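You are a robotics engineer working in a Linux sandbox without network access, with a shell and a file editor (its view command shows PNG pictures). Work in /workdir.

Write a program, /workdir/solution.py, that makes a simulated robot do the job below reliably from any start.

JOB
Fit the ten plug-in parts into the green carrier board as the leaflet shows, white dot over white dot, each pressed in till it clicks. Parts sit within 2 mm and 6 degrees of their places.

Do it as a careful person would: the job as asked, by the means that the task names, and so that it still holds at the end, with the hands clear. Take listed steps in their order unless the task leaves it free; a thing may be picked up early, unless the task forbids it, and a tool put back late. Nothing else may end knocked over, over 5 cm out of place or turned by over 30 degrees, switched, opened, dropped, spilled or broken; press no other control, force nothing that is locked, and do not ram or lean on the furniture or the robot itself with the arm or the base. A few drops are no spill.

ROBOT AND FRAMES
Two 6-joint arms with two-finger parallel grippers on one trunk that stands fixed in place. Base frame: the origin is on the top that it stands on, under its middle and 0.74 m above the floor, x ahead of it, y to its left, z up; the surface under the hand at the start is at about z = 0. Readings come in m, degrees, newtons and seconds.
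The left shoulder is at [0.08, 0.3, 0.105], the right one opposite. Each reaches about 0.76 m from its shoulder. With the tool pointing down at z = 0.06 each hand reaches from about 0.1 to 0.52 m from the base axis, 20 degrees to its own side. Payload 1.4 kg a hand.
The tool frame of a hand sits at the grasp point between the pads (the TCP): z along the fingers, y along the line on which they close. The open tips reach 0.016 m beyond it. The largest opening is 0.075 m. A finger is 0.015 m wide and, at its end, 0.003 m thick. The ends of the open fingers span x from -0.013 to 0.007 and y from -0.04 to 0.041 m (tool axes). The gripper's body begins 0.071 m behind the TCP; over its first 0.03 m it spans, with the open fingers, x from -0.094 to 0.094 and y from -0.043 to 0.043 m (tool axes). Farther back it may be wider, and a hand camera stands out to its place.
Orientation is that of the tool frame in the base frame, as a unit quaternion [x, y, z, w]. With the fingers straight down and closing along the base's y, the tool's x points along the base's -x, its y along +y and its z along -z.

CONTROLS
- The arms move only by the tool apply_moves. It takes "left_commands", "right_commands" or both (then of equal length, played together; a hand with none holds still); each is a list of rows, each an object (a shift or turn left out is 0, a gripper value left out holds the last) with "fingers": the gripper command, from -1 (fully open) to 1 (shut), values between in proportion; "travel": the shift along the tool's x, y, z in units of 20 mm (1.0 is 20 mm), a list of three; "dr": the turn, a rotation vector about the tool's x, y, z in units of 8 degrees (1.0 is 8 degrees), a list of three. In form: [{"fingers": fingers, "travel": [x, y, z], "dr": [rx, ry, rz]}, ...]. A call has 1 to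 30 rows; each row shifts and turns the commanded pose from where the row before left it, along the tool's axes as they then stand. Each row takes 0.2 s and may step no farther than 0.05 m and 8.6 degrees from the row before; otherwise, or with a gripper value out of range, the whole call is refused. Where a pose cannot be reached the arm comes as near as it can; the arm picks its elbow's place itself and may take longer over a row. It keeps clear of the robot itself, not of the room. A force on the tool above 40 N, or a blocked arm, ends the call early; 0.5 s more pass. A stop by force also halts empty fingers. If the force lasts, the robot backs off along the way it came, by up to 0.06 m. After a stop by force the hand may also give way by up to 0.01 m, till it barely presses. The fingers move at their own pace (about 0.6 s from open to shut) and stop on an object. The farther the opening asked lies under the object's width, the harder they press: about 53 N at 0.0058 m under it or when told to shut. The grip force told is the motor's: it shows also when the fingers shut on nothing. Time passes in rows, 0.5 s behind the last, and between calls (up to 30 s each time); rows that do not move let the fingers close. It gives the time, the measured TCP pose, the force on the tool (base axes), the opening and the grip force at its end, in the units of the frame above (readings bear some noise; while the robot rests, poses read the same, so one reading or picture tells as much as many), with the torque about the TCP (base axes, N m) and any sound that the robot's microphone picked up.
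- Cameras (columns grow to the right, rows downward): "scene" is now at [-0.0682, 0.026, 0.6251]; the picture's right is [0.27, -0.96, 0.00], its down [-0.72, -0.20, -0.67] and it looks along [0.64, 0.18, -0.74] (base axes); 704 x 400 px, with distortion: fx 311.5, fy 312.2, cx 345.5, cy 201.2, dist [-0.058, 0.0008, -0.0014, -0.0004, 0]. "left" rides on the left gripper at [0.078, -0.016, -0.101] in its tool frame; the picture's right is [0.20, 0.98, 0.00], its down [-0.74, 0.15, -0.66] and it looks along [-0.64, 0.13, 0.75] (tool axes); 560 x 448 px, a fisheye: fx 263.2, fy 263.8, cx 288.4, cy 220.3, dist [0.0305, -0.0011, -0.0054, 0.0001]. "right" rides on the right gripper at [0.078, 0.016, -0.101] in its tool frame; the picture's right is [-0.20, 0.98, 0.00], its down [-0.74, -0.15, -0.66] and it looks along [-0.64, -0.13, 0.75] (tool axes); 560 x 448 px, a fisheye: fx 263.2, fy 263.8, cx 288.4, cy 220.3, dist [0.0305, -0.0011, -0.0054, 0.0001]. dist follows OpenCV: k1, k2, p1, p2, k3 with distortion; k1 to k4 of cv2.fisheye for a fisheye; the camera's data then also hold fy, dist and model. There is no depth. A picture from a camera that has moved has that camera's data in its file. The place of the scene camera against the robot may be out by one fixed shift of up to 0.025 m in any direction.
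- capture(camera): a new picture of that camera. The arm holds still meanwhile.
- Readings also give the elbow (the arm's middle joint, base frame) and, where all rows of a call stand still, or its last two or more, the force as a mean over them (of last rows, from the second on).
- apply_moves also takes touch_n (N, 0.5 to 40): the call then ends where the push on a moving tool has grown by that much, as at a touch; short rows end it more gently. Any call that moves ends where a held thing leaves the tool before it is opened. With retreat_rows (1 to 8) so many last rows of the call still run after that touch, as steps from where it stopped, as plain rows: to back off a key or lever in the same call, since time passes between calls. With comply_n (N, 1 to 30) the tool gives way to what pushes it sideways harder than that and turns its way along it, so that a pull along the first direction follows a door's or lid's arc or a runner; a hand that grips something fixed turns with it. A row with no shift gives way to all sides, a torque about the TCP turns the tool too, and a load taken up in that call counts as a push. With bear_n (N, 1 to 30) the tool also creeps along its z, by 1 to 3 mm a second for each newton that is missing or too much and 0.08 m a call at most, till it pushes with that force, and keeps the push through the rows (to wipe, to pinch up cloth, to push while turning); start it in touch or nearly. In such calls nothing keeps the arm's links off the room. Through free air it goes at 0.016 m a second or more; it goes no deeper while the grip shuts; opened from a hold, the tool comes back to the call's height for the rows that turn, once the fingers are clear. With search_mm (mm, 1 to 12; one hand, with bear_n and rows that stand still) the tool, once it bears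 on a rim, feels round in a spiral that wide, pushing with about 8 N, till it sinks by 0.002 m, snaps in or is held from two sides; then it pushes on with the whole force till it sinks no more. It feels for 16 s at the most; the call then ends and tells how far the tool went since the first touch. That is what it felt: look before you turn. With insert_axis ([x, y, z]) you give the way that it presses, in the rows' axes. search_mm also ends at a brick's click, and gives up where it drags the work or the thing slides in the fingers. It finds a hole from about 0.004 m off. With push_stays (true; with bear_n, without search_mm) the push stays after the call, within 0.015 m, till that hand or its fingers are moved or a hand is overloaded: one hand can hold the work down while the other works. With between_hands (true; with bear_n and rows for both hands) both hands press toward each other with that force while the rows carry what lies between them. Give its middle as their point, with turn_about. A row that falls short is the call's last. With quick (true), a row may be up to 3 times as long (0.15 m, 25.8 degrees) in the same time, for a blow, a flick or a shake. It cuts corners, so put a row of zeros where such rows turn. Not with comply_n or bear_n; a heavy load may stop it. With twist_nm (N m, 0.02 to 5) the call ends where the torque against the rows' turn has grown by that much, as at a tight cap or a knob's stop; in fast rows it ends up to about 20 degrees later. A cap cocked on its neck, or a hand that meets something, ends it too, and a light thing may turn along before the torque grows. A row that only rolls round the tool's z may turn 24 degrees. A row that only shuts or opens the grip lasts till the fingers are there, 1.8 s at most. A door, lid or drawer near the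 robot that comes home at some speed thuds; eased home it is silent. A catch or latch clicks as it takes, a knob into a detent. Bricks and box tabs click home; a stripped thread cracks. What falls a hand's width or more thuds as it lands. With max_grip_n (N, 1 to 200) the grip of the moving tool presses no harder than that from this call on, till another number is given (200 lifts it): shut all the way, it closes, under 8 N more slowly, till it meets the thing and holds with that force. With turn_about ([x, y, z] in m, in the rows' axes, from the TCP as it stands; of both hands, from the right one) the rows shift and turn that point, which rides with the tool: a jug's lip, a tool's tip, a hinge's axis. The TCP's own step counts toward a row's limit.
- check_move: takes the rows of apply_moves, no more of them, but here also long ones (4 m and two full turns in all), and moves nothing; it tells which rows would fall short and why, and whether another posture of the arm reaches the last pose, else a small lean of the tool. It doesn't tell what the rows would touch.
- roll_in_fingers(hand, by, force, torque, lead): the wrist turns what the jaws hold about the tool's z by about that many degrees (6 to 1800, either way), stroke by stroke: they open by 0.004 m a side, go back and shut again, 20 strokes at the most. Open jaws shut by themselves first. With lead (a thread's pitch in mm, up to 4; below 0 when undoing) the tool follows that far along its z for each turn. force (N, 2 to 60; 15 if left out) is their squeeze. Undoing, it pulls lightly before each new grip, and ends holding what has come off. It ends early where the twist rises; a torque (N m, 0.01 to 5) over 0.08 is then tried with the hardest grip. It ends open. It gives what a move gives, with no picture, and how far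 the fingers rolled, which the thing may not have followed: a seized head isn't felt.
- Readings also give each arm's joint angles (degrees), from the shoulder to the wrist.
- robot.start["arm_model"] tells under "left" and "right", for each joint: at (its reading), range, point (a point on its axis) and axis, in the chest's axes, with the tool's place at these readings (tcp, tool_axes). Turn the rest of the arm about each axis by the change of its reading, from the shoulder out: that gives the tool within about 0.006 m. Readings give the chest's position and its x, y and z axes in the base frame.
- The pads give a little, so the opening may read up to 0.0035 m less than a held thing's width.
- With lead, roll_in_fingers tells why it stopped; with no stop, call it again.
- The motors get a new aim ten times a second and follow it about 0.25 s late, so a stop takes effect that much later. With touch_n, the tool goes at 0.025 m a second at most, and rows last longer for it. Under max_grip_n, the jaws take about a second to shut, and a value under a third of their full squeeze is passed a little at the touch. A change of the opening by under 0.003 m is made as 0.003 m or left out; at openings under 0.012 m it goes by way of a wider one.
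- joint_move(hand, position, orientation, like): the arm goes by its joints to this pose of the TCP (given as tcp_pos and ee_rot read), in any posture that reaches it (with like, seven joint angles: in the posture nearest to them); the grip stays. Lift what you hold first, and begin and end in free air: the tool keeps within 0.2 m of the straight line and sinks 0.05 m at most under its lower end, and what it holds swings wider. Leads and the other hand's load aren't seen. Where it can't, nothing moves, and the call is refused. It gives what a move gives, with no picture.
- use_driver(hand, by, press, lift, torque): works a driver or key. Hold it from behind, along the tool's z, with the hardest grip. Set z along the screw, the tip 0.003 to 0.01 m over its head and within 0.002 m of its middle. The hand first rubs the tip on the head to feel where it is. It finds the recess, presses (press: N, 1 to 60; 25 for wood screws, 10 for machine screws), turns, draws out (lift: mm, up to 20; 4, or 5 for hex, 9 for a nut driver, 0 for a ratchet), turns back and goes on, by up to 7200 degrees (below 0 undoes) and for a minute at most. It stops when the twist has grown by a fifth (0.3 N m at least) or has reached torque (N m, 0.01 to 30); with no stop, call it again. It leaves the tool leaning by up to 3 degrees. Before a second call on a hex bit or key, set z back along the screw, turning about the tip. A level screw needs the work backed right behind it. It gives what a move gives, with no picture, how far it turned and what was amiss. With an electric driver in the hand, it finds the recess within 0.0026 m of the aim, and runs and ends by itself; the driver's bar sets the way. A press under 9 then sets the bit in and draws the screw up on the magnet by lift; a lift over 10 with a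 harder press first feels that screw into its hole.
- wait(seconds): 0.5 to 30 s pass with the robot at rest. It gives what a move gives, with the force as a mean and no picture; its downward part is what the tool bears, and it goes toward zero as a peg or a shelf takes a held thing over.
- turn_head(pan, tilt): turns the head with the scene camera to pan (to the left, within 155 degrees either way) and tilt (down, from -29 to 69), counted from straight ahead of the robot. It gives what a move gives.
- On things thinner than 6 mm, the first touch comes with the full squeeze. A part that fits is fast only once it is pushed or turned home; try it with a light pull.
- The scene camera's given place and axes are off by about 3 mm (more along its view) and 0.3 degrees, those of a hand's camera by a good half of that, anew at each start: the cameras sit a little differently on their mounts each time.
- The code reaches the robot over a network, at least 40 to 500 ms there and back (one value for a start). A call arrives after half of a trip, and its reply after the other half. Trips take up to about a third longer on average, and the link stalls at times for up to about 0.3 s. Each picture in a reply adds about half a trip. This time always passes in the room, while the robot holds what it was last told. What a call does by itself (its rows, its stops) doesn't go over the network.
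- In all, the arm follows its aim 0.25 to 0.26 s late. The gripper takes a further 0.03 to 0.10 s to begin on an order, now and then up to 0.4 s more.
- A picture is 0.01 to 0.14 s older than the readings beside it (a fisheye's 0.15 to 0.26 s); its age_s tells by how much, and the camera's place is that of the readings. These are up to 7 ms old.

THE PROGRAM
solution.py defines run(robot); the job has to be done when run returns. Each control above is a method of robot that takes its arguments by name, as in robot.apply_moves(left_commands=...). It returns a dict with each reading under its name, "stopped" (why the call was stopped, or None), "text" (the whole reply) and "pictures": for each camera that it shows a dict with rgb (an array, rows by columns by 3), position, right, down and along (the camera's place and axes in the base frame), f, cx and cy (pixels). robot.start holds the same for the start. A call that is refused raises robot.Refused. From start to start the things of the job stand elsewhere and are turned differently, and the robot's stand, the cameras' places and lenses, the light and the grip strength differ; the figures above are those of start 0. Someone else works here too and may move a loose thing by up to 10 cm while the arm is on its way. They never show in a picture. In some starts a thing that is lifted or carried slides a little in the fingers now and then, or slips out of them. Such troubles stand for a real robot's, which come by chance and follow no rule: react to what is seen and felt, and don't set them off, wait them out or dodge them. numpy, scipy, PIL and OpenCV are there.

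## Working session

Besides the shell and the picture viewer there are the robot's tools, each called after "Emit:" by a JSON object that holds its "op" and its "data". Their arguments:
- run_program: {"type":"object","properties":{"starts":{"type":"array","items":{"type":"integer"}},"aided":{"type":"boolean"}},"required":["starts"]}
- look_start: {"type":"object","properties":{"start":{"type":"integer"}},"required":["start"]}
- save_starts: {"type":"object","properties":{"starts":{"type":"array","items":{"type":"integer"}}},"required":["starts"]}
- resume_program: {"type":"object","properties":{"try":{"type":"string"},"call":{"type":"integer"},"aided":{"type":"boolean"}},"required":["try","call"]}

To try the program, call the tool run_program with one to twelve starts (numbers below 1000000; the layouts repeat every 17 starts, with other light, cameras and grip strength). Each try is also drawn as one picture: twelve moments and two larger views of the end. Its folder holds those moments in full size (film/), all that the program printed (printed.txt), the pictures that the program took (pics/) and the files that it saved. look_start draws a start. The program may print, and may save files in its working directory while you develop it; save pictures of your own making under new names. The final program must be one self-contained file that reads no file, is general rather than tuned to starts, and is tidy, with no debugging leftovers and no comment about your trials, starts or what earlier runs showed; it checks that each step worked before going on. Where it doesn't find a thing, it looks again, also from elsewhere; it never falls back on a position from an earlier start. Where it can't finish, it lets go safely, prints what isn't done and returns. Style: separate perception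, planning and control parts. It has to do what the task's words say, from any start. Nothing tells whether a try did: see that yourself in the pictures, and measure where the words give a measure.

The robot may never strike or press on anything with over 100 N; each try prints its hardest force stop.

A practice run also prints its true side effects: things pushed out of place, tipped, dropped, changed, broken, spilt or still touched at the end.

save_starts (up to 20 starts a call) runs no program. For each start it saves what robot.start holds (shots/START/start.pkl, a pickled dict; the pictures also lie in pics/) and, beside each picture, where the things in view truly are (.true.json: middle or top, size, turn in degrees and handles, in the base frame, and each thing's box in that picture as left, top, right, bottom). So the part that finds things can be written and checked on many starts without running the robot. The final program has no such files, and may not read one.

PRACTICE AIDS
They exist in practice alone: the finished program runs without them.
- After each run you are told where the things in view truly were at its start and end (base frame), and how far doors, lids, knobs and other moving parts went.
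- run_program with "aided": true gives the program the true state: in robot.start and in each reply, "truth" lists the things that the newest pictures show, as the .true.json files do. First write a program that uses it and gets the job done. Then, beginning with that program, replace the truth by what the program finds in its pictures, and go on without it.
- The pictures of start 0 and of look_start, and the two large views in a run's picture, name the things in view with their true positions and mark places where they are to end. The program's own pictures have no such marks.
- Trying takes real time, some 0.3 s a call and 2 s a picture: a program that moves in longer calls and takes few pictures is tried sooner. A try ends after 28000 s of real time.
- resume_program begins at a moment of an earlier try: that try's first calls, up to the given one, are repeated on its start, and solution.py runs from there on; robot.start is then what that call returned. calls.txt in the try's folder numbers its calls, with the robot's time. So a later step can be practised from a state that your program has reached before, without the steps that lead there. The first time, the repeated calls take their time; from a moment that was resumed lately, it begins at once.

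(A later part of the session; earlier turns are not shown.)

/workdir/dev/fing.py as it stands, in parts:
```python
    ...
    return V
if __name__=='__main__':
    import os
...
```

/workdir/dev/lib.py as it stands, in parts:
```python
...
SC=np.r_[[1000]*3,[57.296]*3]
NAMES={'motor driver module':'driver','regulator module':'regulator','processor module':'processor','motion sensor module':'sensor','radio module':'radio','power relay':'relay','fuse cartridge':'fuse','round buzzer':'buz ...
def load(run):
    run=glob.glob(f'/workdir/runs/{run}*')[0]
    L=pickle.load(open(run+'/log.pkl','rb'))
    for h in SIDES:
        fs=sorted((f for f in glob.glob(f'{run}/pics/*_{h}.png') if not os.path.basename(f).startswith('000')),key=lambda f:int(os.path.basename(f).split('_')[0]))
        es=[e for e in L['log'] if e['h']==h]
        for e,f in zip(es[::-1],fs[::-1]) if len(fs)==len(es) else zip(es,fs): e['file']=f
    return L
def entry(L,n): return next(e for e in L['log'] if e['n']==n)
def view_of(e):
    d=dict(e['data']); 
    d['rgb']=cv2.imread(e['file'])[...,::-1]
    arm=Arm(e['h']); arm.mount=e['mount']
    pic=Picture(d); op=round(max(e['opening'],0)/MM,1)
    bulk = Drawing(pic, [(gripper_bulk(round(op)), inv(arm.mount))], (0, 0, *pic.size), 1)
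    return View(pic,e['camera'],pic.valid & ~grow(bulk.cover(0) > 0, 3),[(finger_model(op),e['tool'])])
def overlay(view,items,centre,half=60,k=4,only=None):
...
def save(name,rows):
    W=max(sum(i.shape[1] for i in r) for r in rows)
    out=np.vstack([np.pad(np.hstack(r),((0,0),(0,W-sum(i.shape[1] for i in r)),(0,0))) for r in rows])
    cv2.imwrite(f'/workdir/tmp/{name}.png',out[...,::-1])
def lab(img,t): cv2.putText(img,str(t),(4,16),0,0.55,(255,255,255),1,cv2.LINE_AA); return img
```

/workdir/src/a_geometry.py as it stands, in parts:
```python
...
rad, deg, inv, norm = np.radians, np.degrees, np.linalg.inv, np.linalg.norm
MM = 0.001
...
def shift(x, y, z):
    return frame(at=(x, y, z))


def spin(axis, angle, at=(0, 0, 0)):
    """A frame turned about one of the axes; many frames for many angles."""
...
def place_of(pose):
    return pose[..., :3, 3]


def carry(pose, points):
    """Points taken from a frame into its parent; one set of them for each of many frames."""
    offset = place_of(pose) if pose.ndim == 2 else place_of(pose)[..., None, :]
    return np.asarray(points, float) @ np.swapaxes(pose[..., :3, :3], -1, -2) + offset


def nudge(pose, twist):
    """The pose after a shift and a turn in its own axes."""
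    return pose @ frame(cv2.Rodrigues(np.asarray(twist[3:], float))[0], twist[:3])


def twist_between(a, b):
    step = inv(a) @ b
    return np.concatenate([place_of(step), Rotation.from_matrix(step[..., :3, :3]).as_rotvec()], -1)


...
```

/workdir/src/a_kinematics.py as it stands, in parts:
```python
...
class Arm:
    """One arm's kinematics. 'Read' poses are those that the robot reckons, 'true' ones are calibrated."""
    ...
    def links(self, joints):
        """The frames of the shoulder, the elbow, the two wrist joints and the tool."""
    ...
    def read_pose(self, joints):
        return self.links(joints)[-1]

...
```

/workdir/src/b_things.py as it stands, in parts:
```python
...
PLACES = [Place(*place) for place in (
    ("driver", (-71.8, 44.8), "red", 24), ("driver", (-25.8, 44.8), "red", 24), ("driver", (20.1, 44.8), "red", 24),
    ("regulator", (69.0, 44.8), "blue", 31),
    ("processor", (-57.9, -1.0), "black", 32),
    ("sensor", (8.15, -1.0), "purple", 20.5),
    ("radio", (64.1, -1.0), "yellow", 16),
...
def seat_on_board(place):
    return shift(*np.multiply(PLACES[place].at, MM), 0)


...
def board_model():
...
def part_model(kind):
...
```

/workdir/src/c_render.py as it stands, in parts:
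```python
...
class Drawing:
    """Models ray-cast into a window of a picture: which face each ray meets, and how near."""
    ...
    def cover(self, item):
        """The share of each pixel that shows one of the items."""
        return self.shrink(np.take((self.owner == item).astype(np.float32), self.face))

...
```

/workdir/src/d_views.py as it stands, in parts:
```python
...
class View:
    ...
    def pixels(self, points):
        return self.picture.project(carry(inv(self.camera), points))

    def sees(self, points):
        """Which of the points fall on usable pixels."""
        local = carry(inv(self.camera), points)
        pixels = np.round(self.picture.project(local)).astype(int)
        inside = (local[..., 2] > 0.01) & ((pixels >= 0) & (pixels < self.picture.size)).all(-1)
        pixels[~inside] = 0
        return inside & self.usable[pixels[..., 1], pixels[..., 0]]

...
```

```bash
cd /workdir/dev && cat > k2.py <<'EOF'
from lib import *
D=pickle.load(open('kin_021.pkl','rb'))
BT=spin(Z,-np.pi/2,(0.3162,-0.0098,0.018))
def gravity(arm,q):
    s,e,w,r,t=arm.links(q)
    pts=[(place_of(s)+place_of(e))/2,(place_of(e)+place_of(w))/2,place_of(w),place_of(r),carry(r,[(0,0,0.07)])[...,0,:]]
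    ms=[1.4,1.0,0.45,0.4,0.7]
    axes=[(s,Y,0),(e,Y,1),(w,Y,3),(r@spin(Z,-arm.side*q[...,5]),X,4)]
    out=np.zeros(q.shape)
    for j,(f,ax,first) in enumerate(axes):
        for p,m in list(zip(pts,ms))[first:]:
            out[...,j+1]+=m*9.81*np.cross(p-place_of(f),[0,0,-1.]).__mul__(f[...,:3,ax]).sum(-1)*(arm.side if j==3 else 1)
    return out
def truepart(d):
    c=[t for t in d['truth'] if NAMES.get(t['name'])==d['kind']]; m=carry(d['est'],part_model(d['kind']).middle)
    t=min(c,key=lambda t:norm(np.subtract(t['centre'],m))); return np.r_[t['centre'][:2],m[2]-carry(d['est'],part_model(d['kind']).outline)[:,2].min()]
def run(h,extra,freeboard=False,usecal=None,useparts=True,show=False):
    arm=Arm(h); B=[d for d in D if d['h']==h and 'cam' in d and d['tag']!='socket' and d['a']>0.74 and not (h=='left' and d['n'] in(81,252))]
    P=[d for d in D if d['h']==h and 'part' in d and d['a']>0.7 and d['n']!=81]
    arm.mount=B[-1]['mount']
    qB=np.array([d['q'] for d in B]); cB=np.array([d['cam'] for d in B]); qP=np.array([d['q'] for d in P])
    pc=np.array([carry(d['part'],part_model(d['kind']).middle) for d in P]); pt=np.array([truepart(d) for d in P])
    gB,gP=gravity(arm,qB),gravity(arm,qP)
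    use=np.array([usecal is None or d['n']<40 for d in B])
    spread=np.r_[[20*MM if freeboard else 1e-4]*2,rad(0.5 if freeboard else 0.1),rad([2.5]*6),[1*MM]*3,rad([0.15 if 'rot' not in extra else 1]*3),
        np.array([0.002,0.003,0.01,0.01]) if 'g' in extra else [1e-7]*4, [0.02 if 'scale' in extra else 1e-7]*6, [0.01 if 'base' in extra else 1e-7]*3,rad([1 if 'tilt' in extra else 1e-5]*2),[0.01 if 'tool' in extra else 1e-7]*3]
    def cam(x,q,g):
        qq=q+x[3:9]+g*np.r_[0,x[15:19],0]+(q-qB.mean(0))*x[19:25]
        return nudge(shift(*arm.foot),np.r_[x[25:30],0])@shift(*-arm.foot)@arm.read_pose(qq)@nudge(np.eye(4),x[9:15])@shift(*x[30:33])@arm.mount
    def res(x):
        board=nudge(BT,np.r_[x[:2],0,0,0,x[2]])
        rb=twist_between(cam(x,qB,gB)@inv(arm.mount),board@cB@inv(arm.mount))
        C=cam(x,qP,gP); ray=np.einsum('nij,nj->ni',C[:,:3,:3],pc); o=place_of(C); hit=o+ray*((pt[:,2]-o[:,2])/ray[:,2])[:,None]
        return rb,(hit-pt)[:,:2],(o+ray-pt)[:,2]
    def f(x):
        rb,rp,_=res(x)
        return np.r_[x/spread,(rb[use]/np.r_[[0.7*MM]*3,[rad(0.2)]*3]).ravel(),(rp/0.001).ravel()*useparts]
    x=least_squares(f,np.zeros(len(spread)),x_scale=spread,loss='soft_l1').x
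    rb,rp,z=res(x)
    print(h,extra,'free' if freeboard else '','cal' if usecal else '','parts' if useparts else '','rms',(np.sqrt((rb**2).mean(0))*SC).round(2),'parts',(np.sqrt((rp**2).mean(0))*1000).round(1),'board',(x[:3]*(1000,1000,57)).round(1))
    if show:
        print('  off',deg(x[3:9]).round(2),'tool',(x[9:15]*SC).round(2),'g',deg(x[15:19]).round(3),'scale',x[19:25].round(3),'base',(x[25:28]*1000).round(1),deg(x[28:30]).round(2),(x[30:33]*1000).round(1))
        print('  ',[(d['kind'][:3],(r*1000).round(1).tolist(),round(zz*1000,1)) for d,r,zz in zip(P,rp,z)])
if __name__=='__main__':
  for h in ('left','right'):
    run(h,[],True,True,False,True)
    run(h,[],True,None,False)
    run(h,[],False,None,True,True)
    for ex in (['g'],['rot'],['scale'],['base'],['tilt'],['tool'],['g','base','tilt'],['g','scale'],['g','scale','base','tilt','rot','tool']): run(h,ex,show=True)
EOF
python k2.py
```

```text
left [] free cal  rms [2.09 1.54 1.36 0.27 0.43 0.15] parts [12.6  1.9] board [ -0.1 -11.1   0. ]
  off [-0.09  0.31  0.42  2.74  0.99  1.67] tool [ 0.47 -0.22 -1.31 -0.03 -0.03 -0.  ] g [-0.  0.  0.  0.] scale [-0. -0.  0. -0. -0. -0.] base [ 0. -0. -0.] [-0.  0.] [ 0. -0. -0.]
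   [('dri', [-12.1, 0.8], np.float64(-2.1)), ('dri', [-11.6, 2.0], np.float64(-1.9)), ('dri', [-11.3, -0.2], np.float64(1.5)), ('dri', [-12.6, 2.7], np.float64(-0.5)), ('pro', [-12.0, -0.0], np.float64(1.2)), ('sen', [-12.7, 2.8], np.float64(-0.0)), ('sen', [-12.9, 2.3], np.float64(0.3)), ('fus', [-12.6, -0.1], np.float64(-4.3)), ('fus', [-13.9, 2.2], np.float64(-5.1)), ('fus', [-13.9, 2.7], np.float64(-5.0))]
left [] free   rms [1.6  1.41 1.34 0.27 0.4  0.15] parts [12.6  1. ] board [ -0.1 -11.8   0. ]
left []   parts rms [1.58 2.52 2.88 0.3  0.39 0.15] parts [3.6 4.7] board [-0.1 -0.1  1.2]
  off [-1.39  1.77 -2.18  3.69  0.91  1.57] tool [-0.01 -1.86  0.43 -0.16 -0.07  0.01] g [-0.  0.  0. -0.] scale [-0. -0.  0. -0.  0.  0.] base [ 0. -0.  0.] [ 0. -0.] [-0. -0.  0.]
   [('dri', [0.4, 5.6], np.float64(-1.3)), ('dri', [-2.9, 4.5], np.float64(-0.6)), ('dri', [0.7, -7.4], np.float64(2.2)), ('dri', [-2.9, 4.9], np.float64(-0.4)), ('pro', [-4.8, -5.4], np.float64(2.4)), ('sen', [-5.2, -0.1], np.float64(3.6)), ('sen', [-5.0, -1.0], np.float64(4.1)), ('fus', [-1.8, -7.7], np.float64(-0.5)), ('fus', [-4.2, 1.2], np.float64(-2.2)), ('fus', [-4.1, 1.7], np.float64(-2.2))]
left ['g']   parts rms [1.38 2.37 2.44 0.38 0.44 0.17] parts [3.2 4.9] board [-0.1 -0.1  1.1]
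  off [-1.39  2.24 -2.23  3.62  0.87  1.46] tool [-0.08 -1.63  1.36 -0.23 -0.02  0.01] g [-0.056 -0.022  1.285 -0.359] scale [-0. -0.  0.  0.  0.  0.] base [ 0. -0.  0.] [ 0. -0.] [-0. -0.  0.]
   [('dri', [0.7, 5.3], np.float64(-1.6)), ('dri', [-2.0, 4.0], np.float64(-1.3)), ('dri', [0.5, -7.9], np.float64(2.0)), ('dri', [-2.1, 4.7], np.float64(-0.6)), ('pro', [-4.5, -6.3], np.float64(1.7)), ('sen', [-4.5, -0.1], np.float64(2.4)), ('sen', [-4.5, -0.8], np.float64(2.9)), ('fus', [-2.2, -7.8], np.float64(-1.6)), ('fus', [-3.9, 1.4], np.float64(-3.3)), ('fus', [-3.8, 1.9], np.float64(-3.3))]
left ['rot']   parts rms [1.59 2.52 2.88 0.31 0.38 0.15] parts [3.6 4.7] board [-0.1 -0.1  1.2]
  off [-1.4   1.77 -2.18  3.69  0.9   1.98] tool [ 0.   -1.55  0.43 -0.19 -0.08  0.43] g [-0.  0.  0. -0.] scale [-0. -0.  0. -0.  0.  0.] base [ 0. -0.  0.] [ 0. -0.] [-0. -0.  0.]
   [('dri', [0.4, 5.6], np.float64(-1.3)), ('dri', [-2.9, 4.4], np.float64(-0.6)), ('dri', [0.7, -7.4], np.float64(2.2)), ('dri', [-2.9, 4.9], np.float64(-0.4)), ('pro', [-4.8, -5.4], np.float64(2.4)), ('sen', [-5.2, -0.2], np.float64(3.6)), ('sen', [-4.9, -1.1], np.float64(4.1)), ('fus', [-1.8, -7.7], np.float64(-0.5)), ('fus', [-4.2, 1.2], np.float64(-2.2)), ('fus', [-4.1, 1.7], np.float64(-2.2))]
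left ['scale']   parts rms [1.4  1.6  2.3  0.36 0.45 0.28] parts [3.4 3.5] board [-0.  -0.   1.1]
  off [-1.24  1.71 -1.86  3.33  0.95  1.59] tool [-0.81 -0.61 -0.56 -0.2   0.07  0.  ] g [0. 0. 0. 0.] scale [-0.02  -0.009 -0.002 -0.009 -0.003  0.004] base [ 0. -0. -0.] [ 0. -0.] [-0. -0. -0.]
   [('dri', [-2.1, 2.5], np.float64(-1.5)), ('dri', [-3.3, 0.8], np.float64(-1.0)), ('dri', [3.6, -5.6], np.float64(2.1)), ('dri', [-2.9, 2.5], np.float64(-0.4)), ('pro', [-2.0, -5.6], np.float64(2.1)), ('sen', [-4.8, -1.5], np.float64(2.8)), ('sen', [-4.6, -2.3], np.float64(3.3)), ('fus', [-1.4, -6.1], np.float64(-1.3)), ('fus', [-4.0, -0.5], np.float64(-3.0)), ('fus', [-4.0, -0.0], np.float64(-2.9))]
left ['base']   parts rms [1.39 1.32 1.25 0.28 0.4  0.15] parts [0.8 0.7] board [ 0.  0. -0.]
  off [ 0.21 -0.02 -0.25  3.73  1.02  1.89] tool [-0.54 -0.33 -1.4  -0.07 -0.13 -0.  ] g [ 0.  0.  0. -0.] scale [-0.  0. -0. -0.  0.  0.] base [13.4  0.  -5. ] [-0. -0.] [-0. -0. -0.]
   [('dri', [1.0, 0.2], np.float64(-2.1)), ('dri', [0.2, -0.1], np.float64(-2.0)), ('dri', [1.2, 0.4], np.float64(1.6)), ('dri', [0.5, 0.5], np.float64(-0.3)), ('pro', [-1.2, -0.3], np.float64(1.1)), ('sen', [-0.3, 1.4], np.float64(-0.8)), ('sen', [-0.5, 0.8], np.float64(-0.5)), ('fus', [0.5, -0.9], np.float64(-5.1)), ('fus', [-0.9, 0.4], np.float64(-5.7)), ('fus', [-0.8, 0.9], np.float64(-5.7))]
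left ['tilt']   parts rms [1.49 2.59 3.02 0.26 0.39 0.14] parts [3.3 4.5] board [-0.1 -0.1  1.5]
  off [-1.49  2.32 -2.14  3.64  0.59  1.78] tool [ 0.17 -1.4   0.29 -0.22 -0.11  0.01] g [-0.  0.  0.  0.] scale [-0. -0.  0. -0. -0.  0.] base [ 0. -0.  0.] [-0.13 -0.63] [ 0. -0.  0.]
   [('dri', [0.2, 5.6], np.float64(-0.3)), ('dri', [-2.7, 3.8], np.float64(-0.1)), ('dri', [0.1, -7.4], np.float64(0.5)), ('dri', [-2.5, 4.8], np.float64(0.3)), ('pro', [-3.6, -4.8], np.float64(1.0)), ('sen', [-5.1, -0.6], np.float64(3.9)), ('sen', [-4.8, -1.5], np.float64(4.4)), ('fus', [-2.1, -7.4], np.float64(-0.7)), ('fus', [-3.9, 0.7], np.float64(-1.8)), ('fus', [-3.8, 1.2], np.float64(-1.8))]
left ['tool']   parts rms [1.59 2.51 2.85 0.3  0.39 0.15] parts [3.7 4.8] board [-0.1 -0.1  1.2]
  off [-1.39  1.76 -2.23  3.75  0.91  1.53] tool [-0.   -0.02  0.01 -0.16 -0.07 -0.  ] g [-0.  0.  0. -0.] scale [-0. -0.  0. -0.  0.  0.] base [ 0. -0.  0.] [ 0. -0.] [-0.1 -2.   0.8]
   [('dri', [0.5, 5.6], np.float64(-1.3)), ('dri', [-3.0, 4.5], np.float64(-0.7)), ('dri', [0.8, -7.5], np.float64(2.1)), ('dri', [-2.9, 4.8], np.float64(-0.4)), ('pro', [-4.9, -5.3], np.float64(2.4)), ('sen', [-5.3, -0.1], np.float64(3.5)), ('sen', [-5.0, -1.0], np.float64(4.1)), ('fus', [-1.8, -7.9], np.float64(-0.6)), ('fus', [-4.3, 1.1], np.float64(-2.3)), ('fus', [-4.1, 1.6], np.float64(-2.3))]
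left ['g', 'base', 'tilt']   parts rms [1.34 1.08 1.1  0.25 0.33 0.15] parts [1.  0.7] board [-0. -0. -0.]
  off [ 0.21 -0.3   0.16  3.93  1.05  1.89] tool [-0.79 -0.32 -0.87 -0.12 -0.23 -0.  ] g [ 0.074 -0.087  0.926  0.52 ] scale [ 0.  0. -0. -0. -0.  0.] base [13.9 -0.7 -6.7] [-0.55 -0.41] [-0. -0. -0.]
   [('dri', [0.6, -0.5], np.float64(-2.3)), ('dri', [-0.2, -1.0], np.float64(-1.9)), ('dri', [2.3, 0.7], np.float64(1.4)), ('dri', [0.3, -0.2], np.float64(-0.7)), ('pro', [-0.6, -0.5], np.float64(1.4)), ('sen', [-0.1, 0.2], np.float64(-0.6)), ('sen', [-0.3, -0.3], np.float64(-0.3)), ('fus', [1.5, -1.4], np.float64(-5.0)), ('fus', [-0.8, -0.7], np.float64(-5.8)), ('fus', [-0.7, -0.2], np.float64(-5.7))]
left ['g', 'scale']   parts rms [1.35 1.53 2.1  0.35 0.45 0.29] parts [3.4 3.8] board [-0.  -0.   1.1]
  off [-1.24  1.68 -2.07  3.08  0.98  1.54] tool [-0.97 -0.86 -0.44 -0.14 -0.    0.01] g [0.006 0.035 1.916 0.021] scale [-0.019 -0.004  0.006  0.017  0.     0.005] base [ 0. -0.  0.] [-0. -0.] [-0. -0. -0.]
   [('dri', [-0.9, 2.3], np.float64(-1.9)), ('dri', [-2.7, 0.7], np.float64(-1.3)), ('dri', [4.1, -6.6], np.float64(1.8)), ('dri', [-2.2, 2.0], np.float64(-0.7)), ('pro', [-1.9, -6.2], np.float64(1.7)), ('sen', [-4.8, -1.3], np.float64(2.0)), ('sen', [-4.8, -2.0], np.float64(2.5)), ('fus', [-1.5, -6.6], np.float64(-2.3)), ('fus', [-4.0, -0.6], np.float64(-3.6)), ('fus', [-3.9, -0.1], np.float64(-3.6))]
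left ['g', 'scale', 'base', 'tilt', 'rot', 'tool']   parts rms [1.32 1.01 1.06 0.25 0.32 0.15] parts [1.  0.8] board [-0. -0. -0.]
  off [0.2  0.05 0.31 3.91 1.03 1.66] tool [-0.01 -0.   -0.01 -0.15 -0.26 -0.22] g [ 0.022 -0.074  0.774  0.057] scale [ 0.002  0.006 -0.003 -0.004 -0.005 -0.   ] base [14.4 -1.3 -7.1] [-0.62 -0.46] [-0.8 -0.5 -1.2]
   [('dri', [0.4, -0.6], np.float64(-2.3)), ('dri', [-0.3, -1.0], np.float64(-2.0)), ('dri', [2.3, 0.9], np.float64(1.4)), ('dri', [0.1, -0.2], np.float64(-0.7)), ('pro', [-0.5, -0.4], np.float64(1.4)), ('sen', [0.1, 0.0], np.float64(-0.8)), ('sen', [-0.1, -0.5], np.float64(-0.4)), ('fus', [1.7, -1.6], np.float64(-5.1)), ('fus', [-0.8, -0.9], np.float64(-5.9)), ('fus', [-0.8, -0.4], np.float64(-5.8))]
right [] free cal  rms [1.53 1.04 1.76 0.27 0.49 0.19] parts [4.6 0.6] board [-0.  -4.5  0. ]
  off [-0.44  0.1   0.48  0.32 -1.75 -2.94] tool [ 0.27  0.03 -2.09  0.09 -0.33 -0.01] g [-0.  0.  0. -0.] scale [-0. -0.  0. -0.  0. -0.] base [ 0. -0. -0.] [ 0. -0.] [ 0.  0. -0.]
   [('dri', [-4.1, -0.5], np.float64(1.3)), ('rad', [-4.4, 0.4], np.float64(2.2)), ('buz', [-4.5, 0.3], np.float64(-0.2)), ('rel', [-5.5, 1.0], np.float64(2.6)), ('rel', [-4.1, -0.7], np.float64(-2.7))]
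right [] free   rms [1.44 1.01 1.72 0.26 0.48 0.2 ] parts [4.4 0.5] board [ 0.1 -4.5  0. ]
right []   parts rms [1.63 1.37 1.83 0.28 0.48 0.2 ] parts [1.2 1.6] board [ 0.1 -0.4 -0.3]
  off [-0.89  0.68 -0.43  0.67 -1.76 -3.07] tool [ 0.17  0.26 -1.36  0.03 -0.38 -0.01] g [-0.  0.  0. -0.] scale [-0. -0.  0. -0.  0.  0.] base [0. 0. 0.] [ 0. -0.] [ 0.  0. -0.]
   [('dri', [-0.8, 1.3], np.float64(2.2)), ('rad', [-0.9, -1.6], np.float64(1.1)), ('buz', [-0.4, -0.4], np.float64(1.1)), ('rel', [-2.3, -1.6], np.float64(2.8)), ('rel', [-0.4, -2.4], np.float64(-2.5))]
right ['g']   parts rms [1.64 1.3  1.78 0.27 0.46 0.18] parts [1.  1.5] board [ 0.1 -0.2 -0.4]
  off [-0.91  0.77  0.85  0.69 -1.79 -3.02] tool [ 0.11  0.12 -0.95  0.05 -0.43 -0.01] g [-0.006 -0.281  0.826 -0.539] scale [-0.  0.  0. -0.  0.  0.] base [0. 0. 0.] [ 0. -0.] [ 0.  0. -0.]
   [('dri', [-0.6, 1.4], np.float64(1.9)), ('rad', [-0.5, -1.6], np.float64(1.1)), ('buz', [-0.2, -0.4], np.float64(0.9)), ('rel', [-2.0, -1.2], np.float64(1.2)), ('rel', [-0.2, -2.3], np.float64(-2.7))]
right ['rot']   parts rms [1.63 1.37 1.83 0.28 0.48 0.2 ] parts [1.2 1.6] board [ 0.1 -0.4 -0.3]
  off [-0.89  0.68 -0.44  0.68 -1.76 -2.75] tool [ 0.16  0.03 -1.36  0.03 -0.4  -0.33] g [-0.  0.  0. -0.] scale [-0. -0.  0. -0.  0.  0.] base [0. 0. 0.] [ 0. -0.] [ 0.  0. -0.]
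   [('dri', [-0.8, 1.3], np.float64(2.2)), ('rad', [-0.9, -1.6], np.float64(1.1)), ('buz', [-0.4, -0.4], np.float64(1.1)), ('rel', [-2.2, -1.6], np.float64(2.8)), ('rel', [-0.4, -2.4], np.float64(-2.5))]
right ['scale']   parts rms [1.45 0.97 1.67 0.24 0.46 0.22] parts [1.1 1. ] board [ 0.  -0.  -0.4]
  off [-0.88  0.79 -0.4   0.55 -1.78 -2.99] tool [-0.35 -0.06 -2.28  0.07 -0.4  -0.01] g [-0.  0.  0.  0.] scale [-0.01  -0.001 -0.001 -0.007  0.002  0.002] base [ 0.  0. -0.] [0. 0.] [-0. -0. -0.]
   [('dri', [-0.0, 1.8], np.float64(2.6)), ('rad', [-1.3, -0.1], np.float64(1.1)), ('buz', [-0.1, -0.1], np.float64(1.6)), ('rel', [-2.1, -0.4], np.float64(2.8)), ('rel', [-0.2, -1.1], np.float64(-2.2))]
right ['base']   parts rms [1.38 0.98 1.73 0.26 0.48 0.2 ] parts [0.5 0.4] board [ 0. -0. -0.]
  off [-0.48  0.14  0.24  0.62 -1.76 -2.99] tool [-0.02 -0.02 -2.97  0.04 -0.43 -0.01] g [ 0.  0.  0. -0.] scale [-0.  0. -0. -0.  0.  0.] base [ 4.5  0.4 -1.8] [ 0. -0.] [-0. -0. -0.]
   [('dri', [0.7, 0.1], np.float64(1.3)), ('rad', [0.0, 0.3], np.float64(1.9)), ('buz', [0.2, 0.5], np.float64(-0.2)), ('rel', [-0.5, 0.4], np.float64(2.2)), ('rel', [0.6, -0.6], np.float64(-2.8))]
right ['tilt']   parts rms [1.66 1.4  1.76 0.27 0.47 0.19] parts [1.3 1.2] board [ 0.1 -0.3 -0.4]
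  off [-0.89  1.18 -0.43  0.65 -1.73 -3.05] tool [ 0.12  0.25 -1.45  0.05 -0.44 -0.01] g [-0.  0.  0. -0.] scale [-0. -0.  0. -0.  0.  0.] base [0. 0. 0.] [ 0.37 -0.28] [ 0.  0. -0.]
   [('dri', [-0.6, 1.4], np.float64(2.3)), ('rad', [-1.1, -1.2], np.float64(0.7)), ('buz', [-0.5, -0.2], np.float64(1.1)), ('rel', [-2.5, -0.8], np.float64(2.6)), ('rel', [-0.7, -1.9], np.float64(-2.9))]
right ['tool']   parts rms [1.63 1.36 1.84 0.28 0.48 0.2 ] parts [1.2 1.6] board [ 0.1 -0.5 -0.3]
  off [-0.89  0.68 -0.4   0.63 -1.76 -3.07] tool [ 0.    0.   -0.02  0.03 -0.38 -0.01] g [-0.  0.  0. -0.] scale [-0. -0.  0. -0.  0.  0.] base [0. 0. 0.] [ 0. -0.] [ 0.2  0.3 -1.5]
   [('dri', [-0.8, 1.3], np.float64(2.2)), ('rad', [-0.9, -1.6], np.float64(1.1)), ('buz', [-0.5, -0.4], np.float64(1.1)), ('rel', [-2.3, -1.7], np.float64(2.8)), ('rel', [-0.5, -2.4], np.float64(-2.4))]
right ['g', 'base', 'tilt']   parts rms [1.25 0.93 1.52 0.26 0.44 0.19] parts [0.7 1.2] board [ 0. -0. -0.]
  off [-0.46 -0.14  1.01  0.82 -1.71 -2.97] tool [-0.35 -0.05 -2.95  0.05 -0.51 -0.01] g [ 0.064 -0.15   0.573  0.151] scale [-0.  0.  0. -0. -0.  0.] base [ 5.1  1.1 -3.4] [ 0.42 -0.32] [-0. -0. -0.]
   [('dri', [1.3, 0.9], np.float64(1.6)), ('rad', [-0.5, 1.3], np.float64(0.8)), ('buz', [0.6, 1.2], np.float64(-0.2)), ('rel', [-0.2, 1.8], np.float64(0.7)), ('rel', [0.5, 0.4], np.float64(-3.1))]
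right ['g', 'scale']   parts rms [1.38 0.94 1.65 0.23 0.47 0.22] parts [0.8 0.9] board [ 0.  -0.  -0.4]
  off [-0.88  1.49 -0.55  0.48 -1.77 -2.97] tool [-0.38 -0.04 -2.35  0.06 -0.43 -0.01] g [-0.085  0.027  0.592  0.012] scale [-0.01   0.013  0.002  0.002  0.003  0.003] base [ 0.  0. -0.] [0. 0.] [-0. -0. -0.]
   [('dri', [-0.1, 1.8], np.float64(2.3)), ('rad', [-1.1, 0.1], np.float64(1.0)), ('buz', [-0.3, 0.0], np.float64(1.2)), ('rel', [-1.3, -0.7], np.float64(1.6)), ('rel', [-0.1, -0.9], np.float64(-2.4))]
right ['g', 'scale', 'base', 'tilt', 'rot', 'tool']   parts rms [1.2  0.85 1.5  0.23 0.44 0.19] parts [0.9 1.2] board [ 0.  -0.  -0.1]
  off [-0.47  0.57  0.2   0.97 -1.7  -2.67] tool [-0.01 -0.   -0.04  0.06 -0.49 -0.3 ] g [-0.031 -0.027  0.174  0.002] scale [-0.004  0.012 -0.001 -0.006  0.001  0.001] base [ 4.6  0.9 -4.6] [ 0.34 -0.21] [-0.6 -0.3 -3.8]
   [('dri', [1.5, 1.2], np.float64(1.8)), ('rad', [-1.0, 1.7], np.float64(0.7)), ('buz', [0.8, 1.1], np.float64(0.1)), ('rel', [0.2, 1.3], np.float64(1.0)), ('rel', [0.6, 0.6], np.float64(-2.9))]
```

```bash
cd /workdir/dev && cat > g1.py <<'EOF'
from lib import *
L=load('021'); D={d['n']:d for d in pickle.load(open('kin_021.pkl','rb')) if 'cam' in d}
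rows=[]
for place in map(int,sys.argv[1:]):
    kind=PLACES[place].kind; m=part_model(kind); c=[]
    for n,d in D.items():
        if d['tag']!='gallery' or d['h']!='right' or d['a']<0.75: continue
        e=entry(L,n); board=e['camera']@inv(d['cam']); pose=board@seat_on_board(place); mid=carry(pose,m.middle)
        c.append((norm(mid-place_of(e['camera'])),n,pose,mid,board))
    c.sort(key=lambda x:x[0]); r1,r2=[],[]
    for dist,n,pose,mid,board in c:
        v=view_of(entry(L,n))
        fing=Drawing(v.picture,[(v.props[0][0],inv(v.camera)@v.props[0][1])],(0,0,560,448),1).cover(0)>0
        px=v.pixels(carry(pose,m.outline)).round().astype(int)
        if not v.sees(carry(pose,m.outline)).all() or fing[px[:,1],px[:,0]].any(): continue
        half=50 if kind=='processor' else 33
        a,b=overlay(v,[(m,pose),(board_model(),board)],mid,half,4 if half==50 else 6,only=1)
        r1.append(lab(cv2.resize(a,(400,400)),n)); r2.append(cv2.resize(b,(400,400)))
        if len(r1)==5: break
    rows+=[r1,r2]
save('ov',rows)
EOF
python g1.py 4 6 && cp ../tmp/ov.png ../tmp/ov_a.png && python g1.py 1 7
```

```text
(no output)
```

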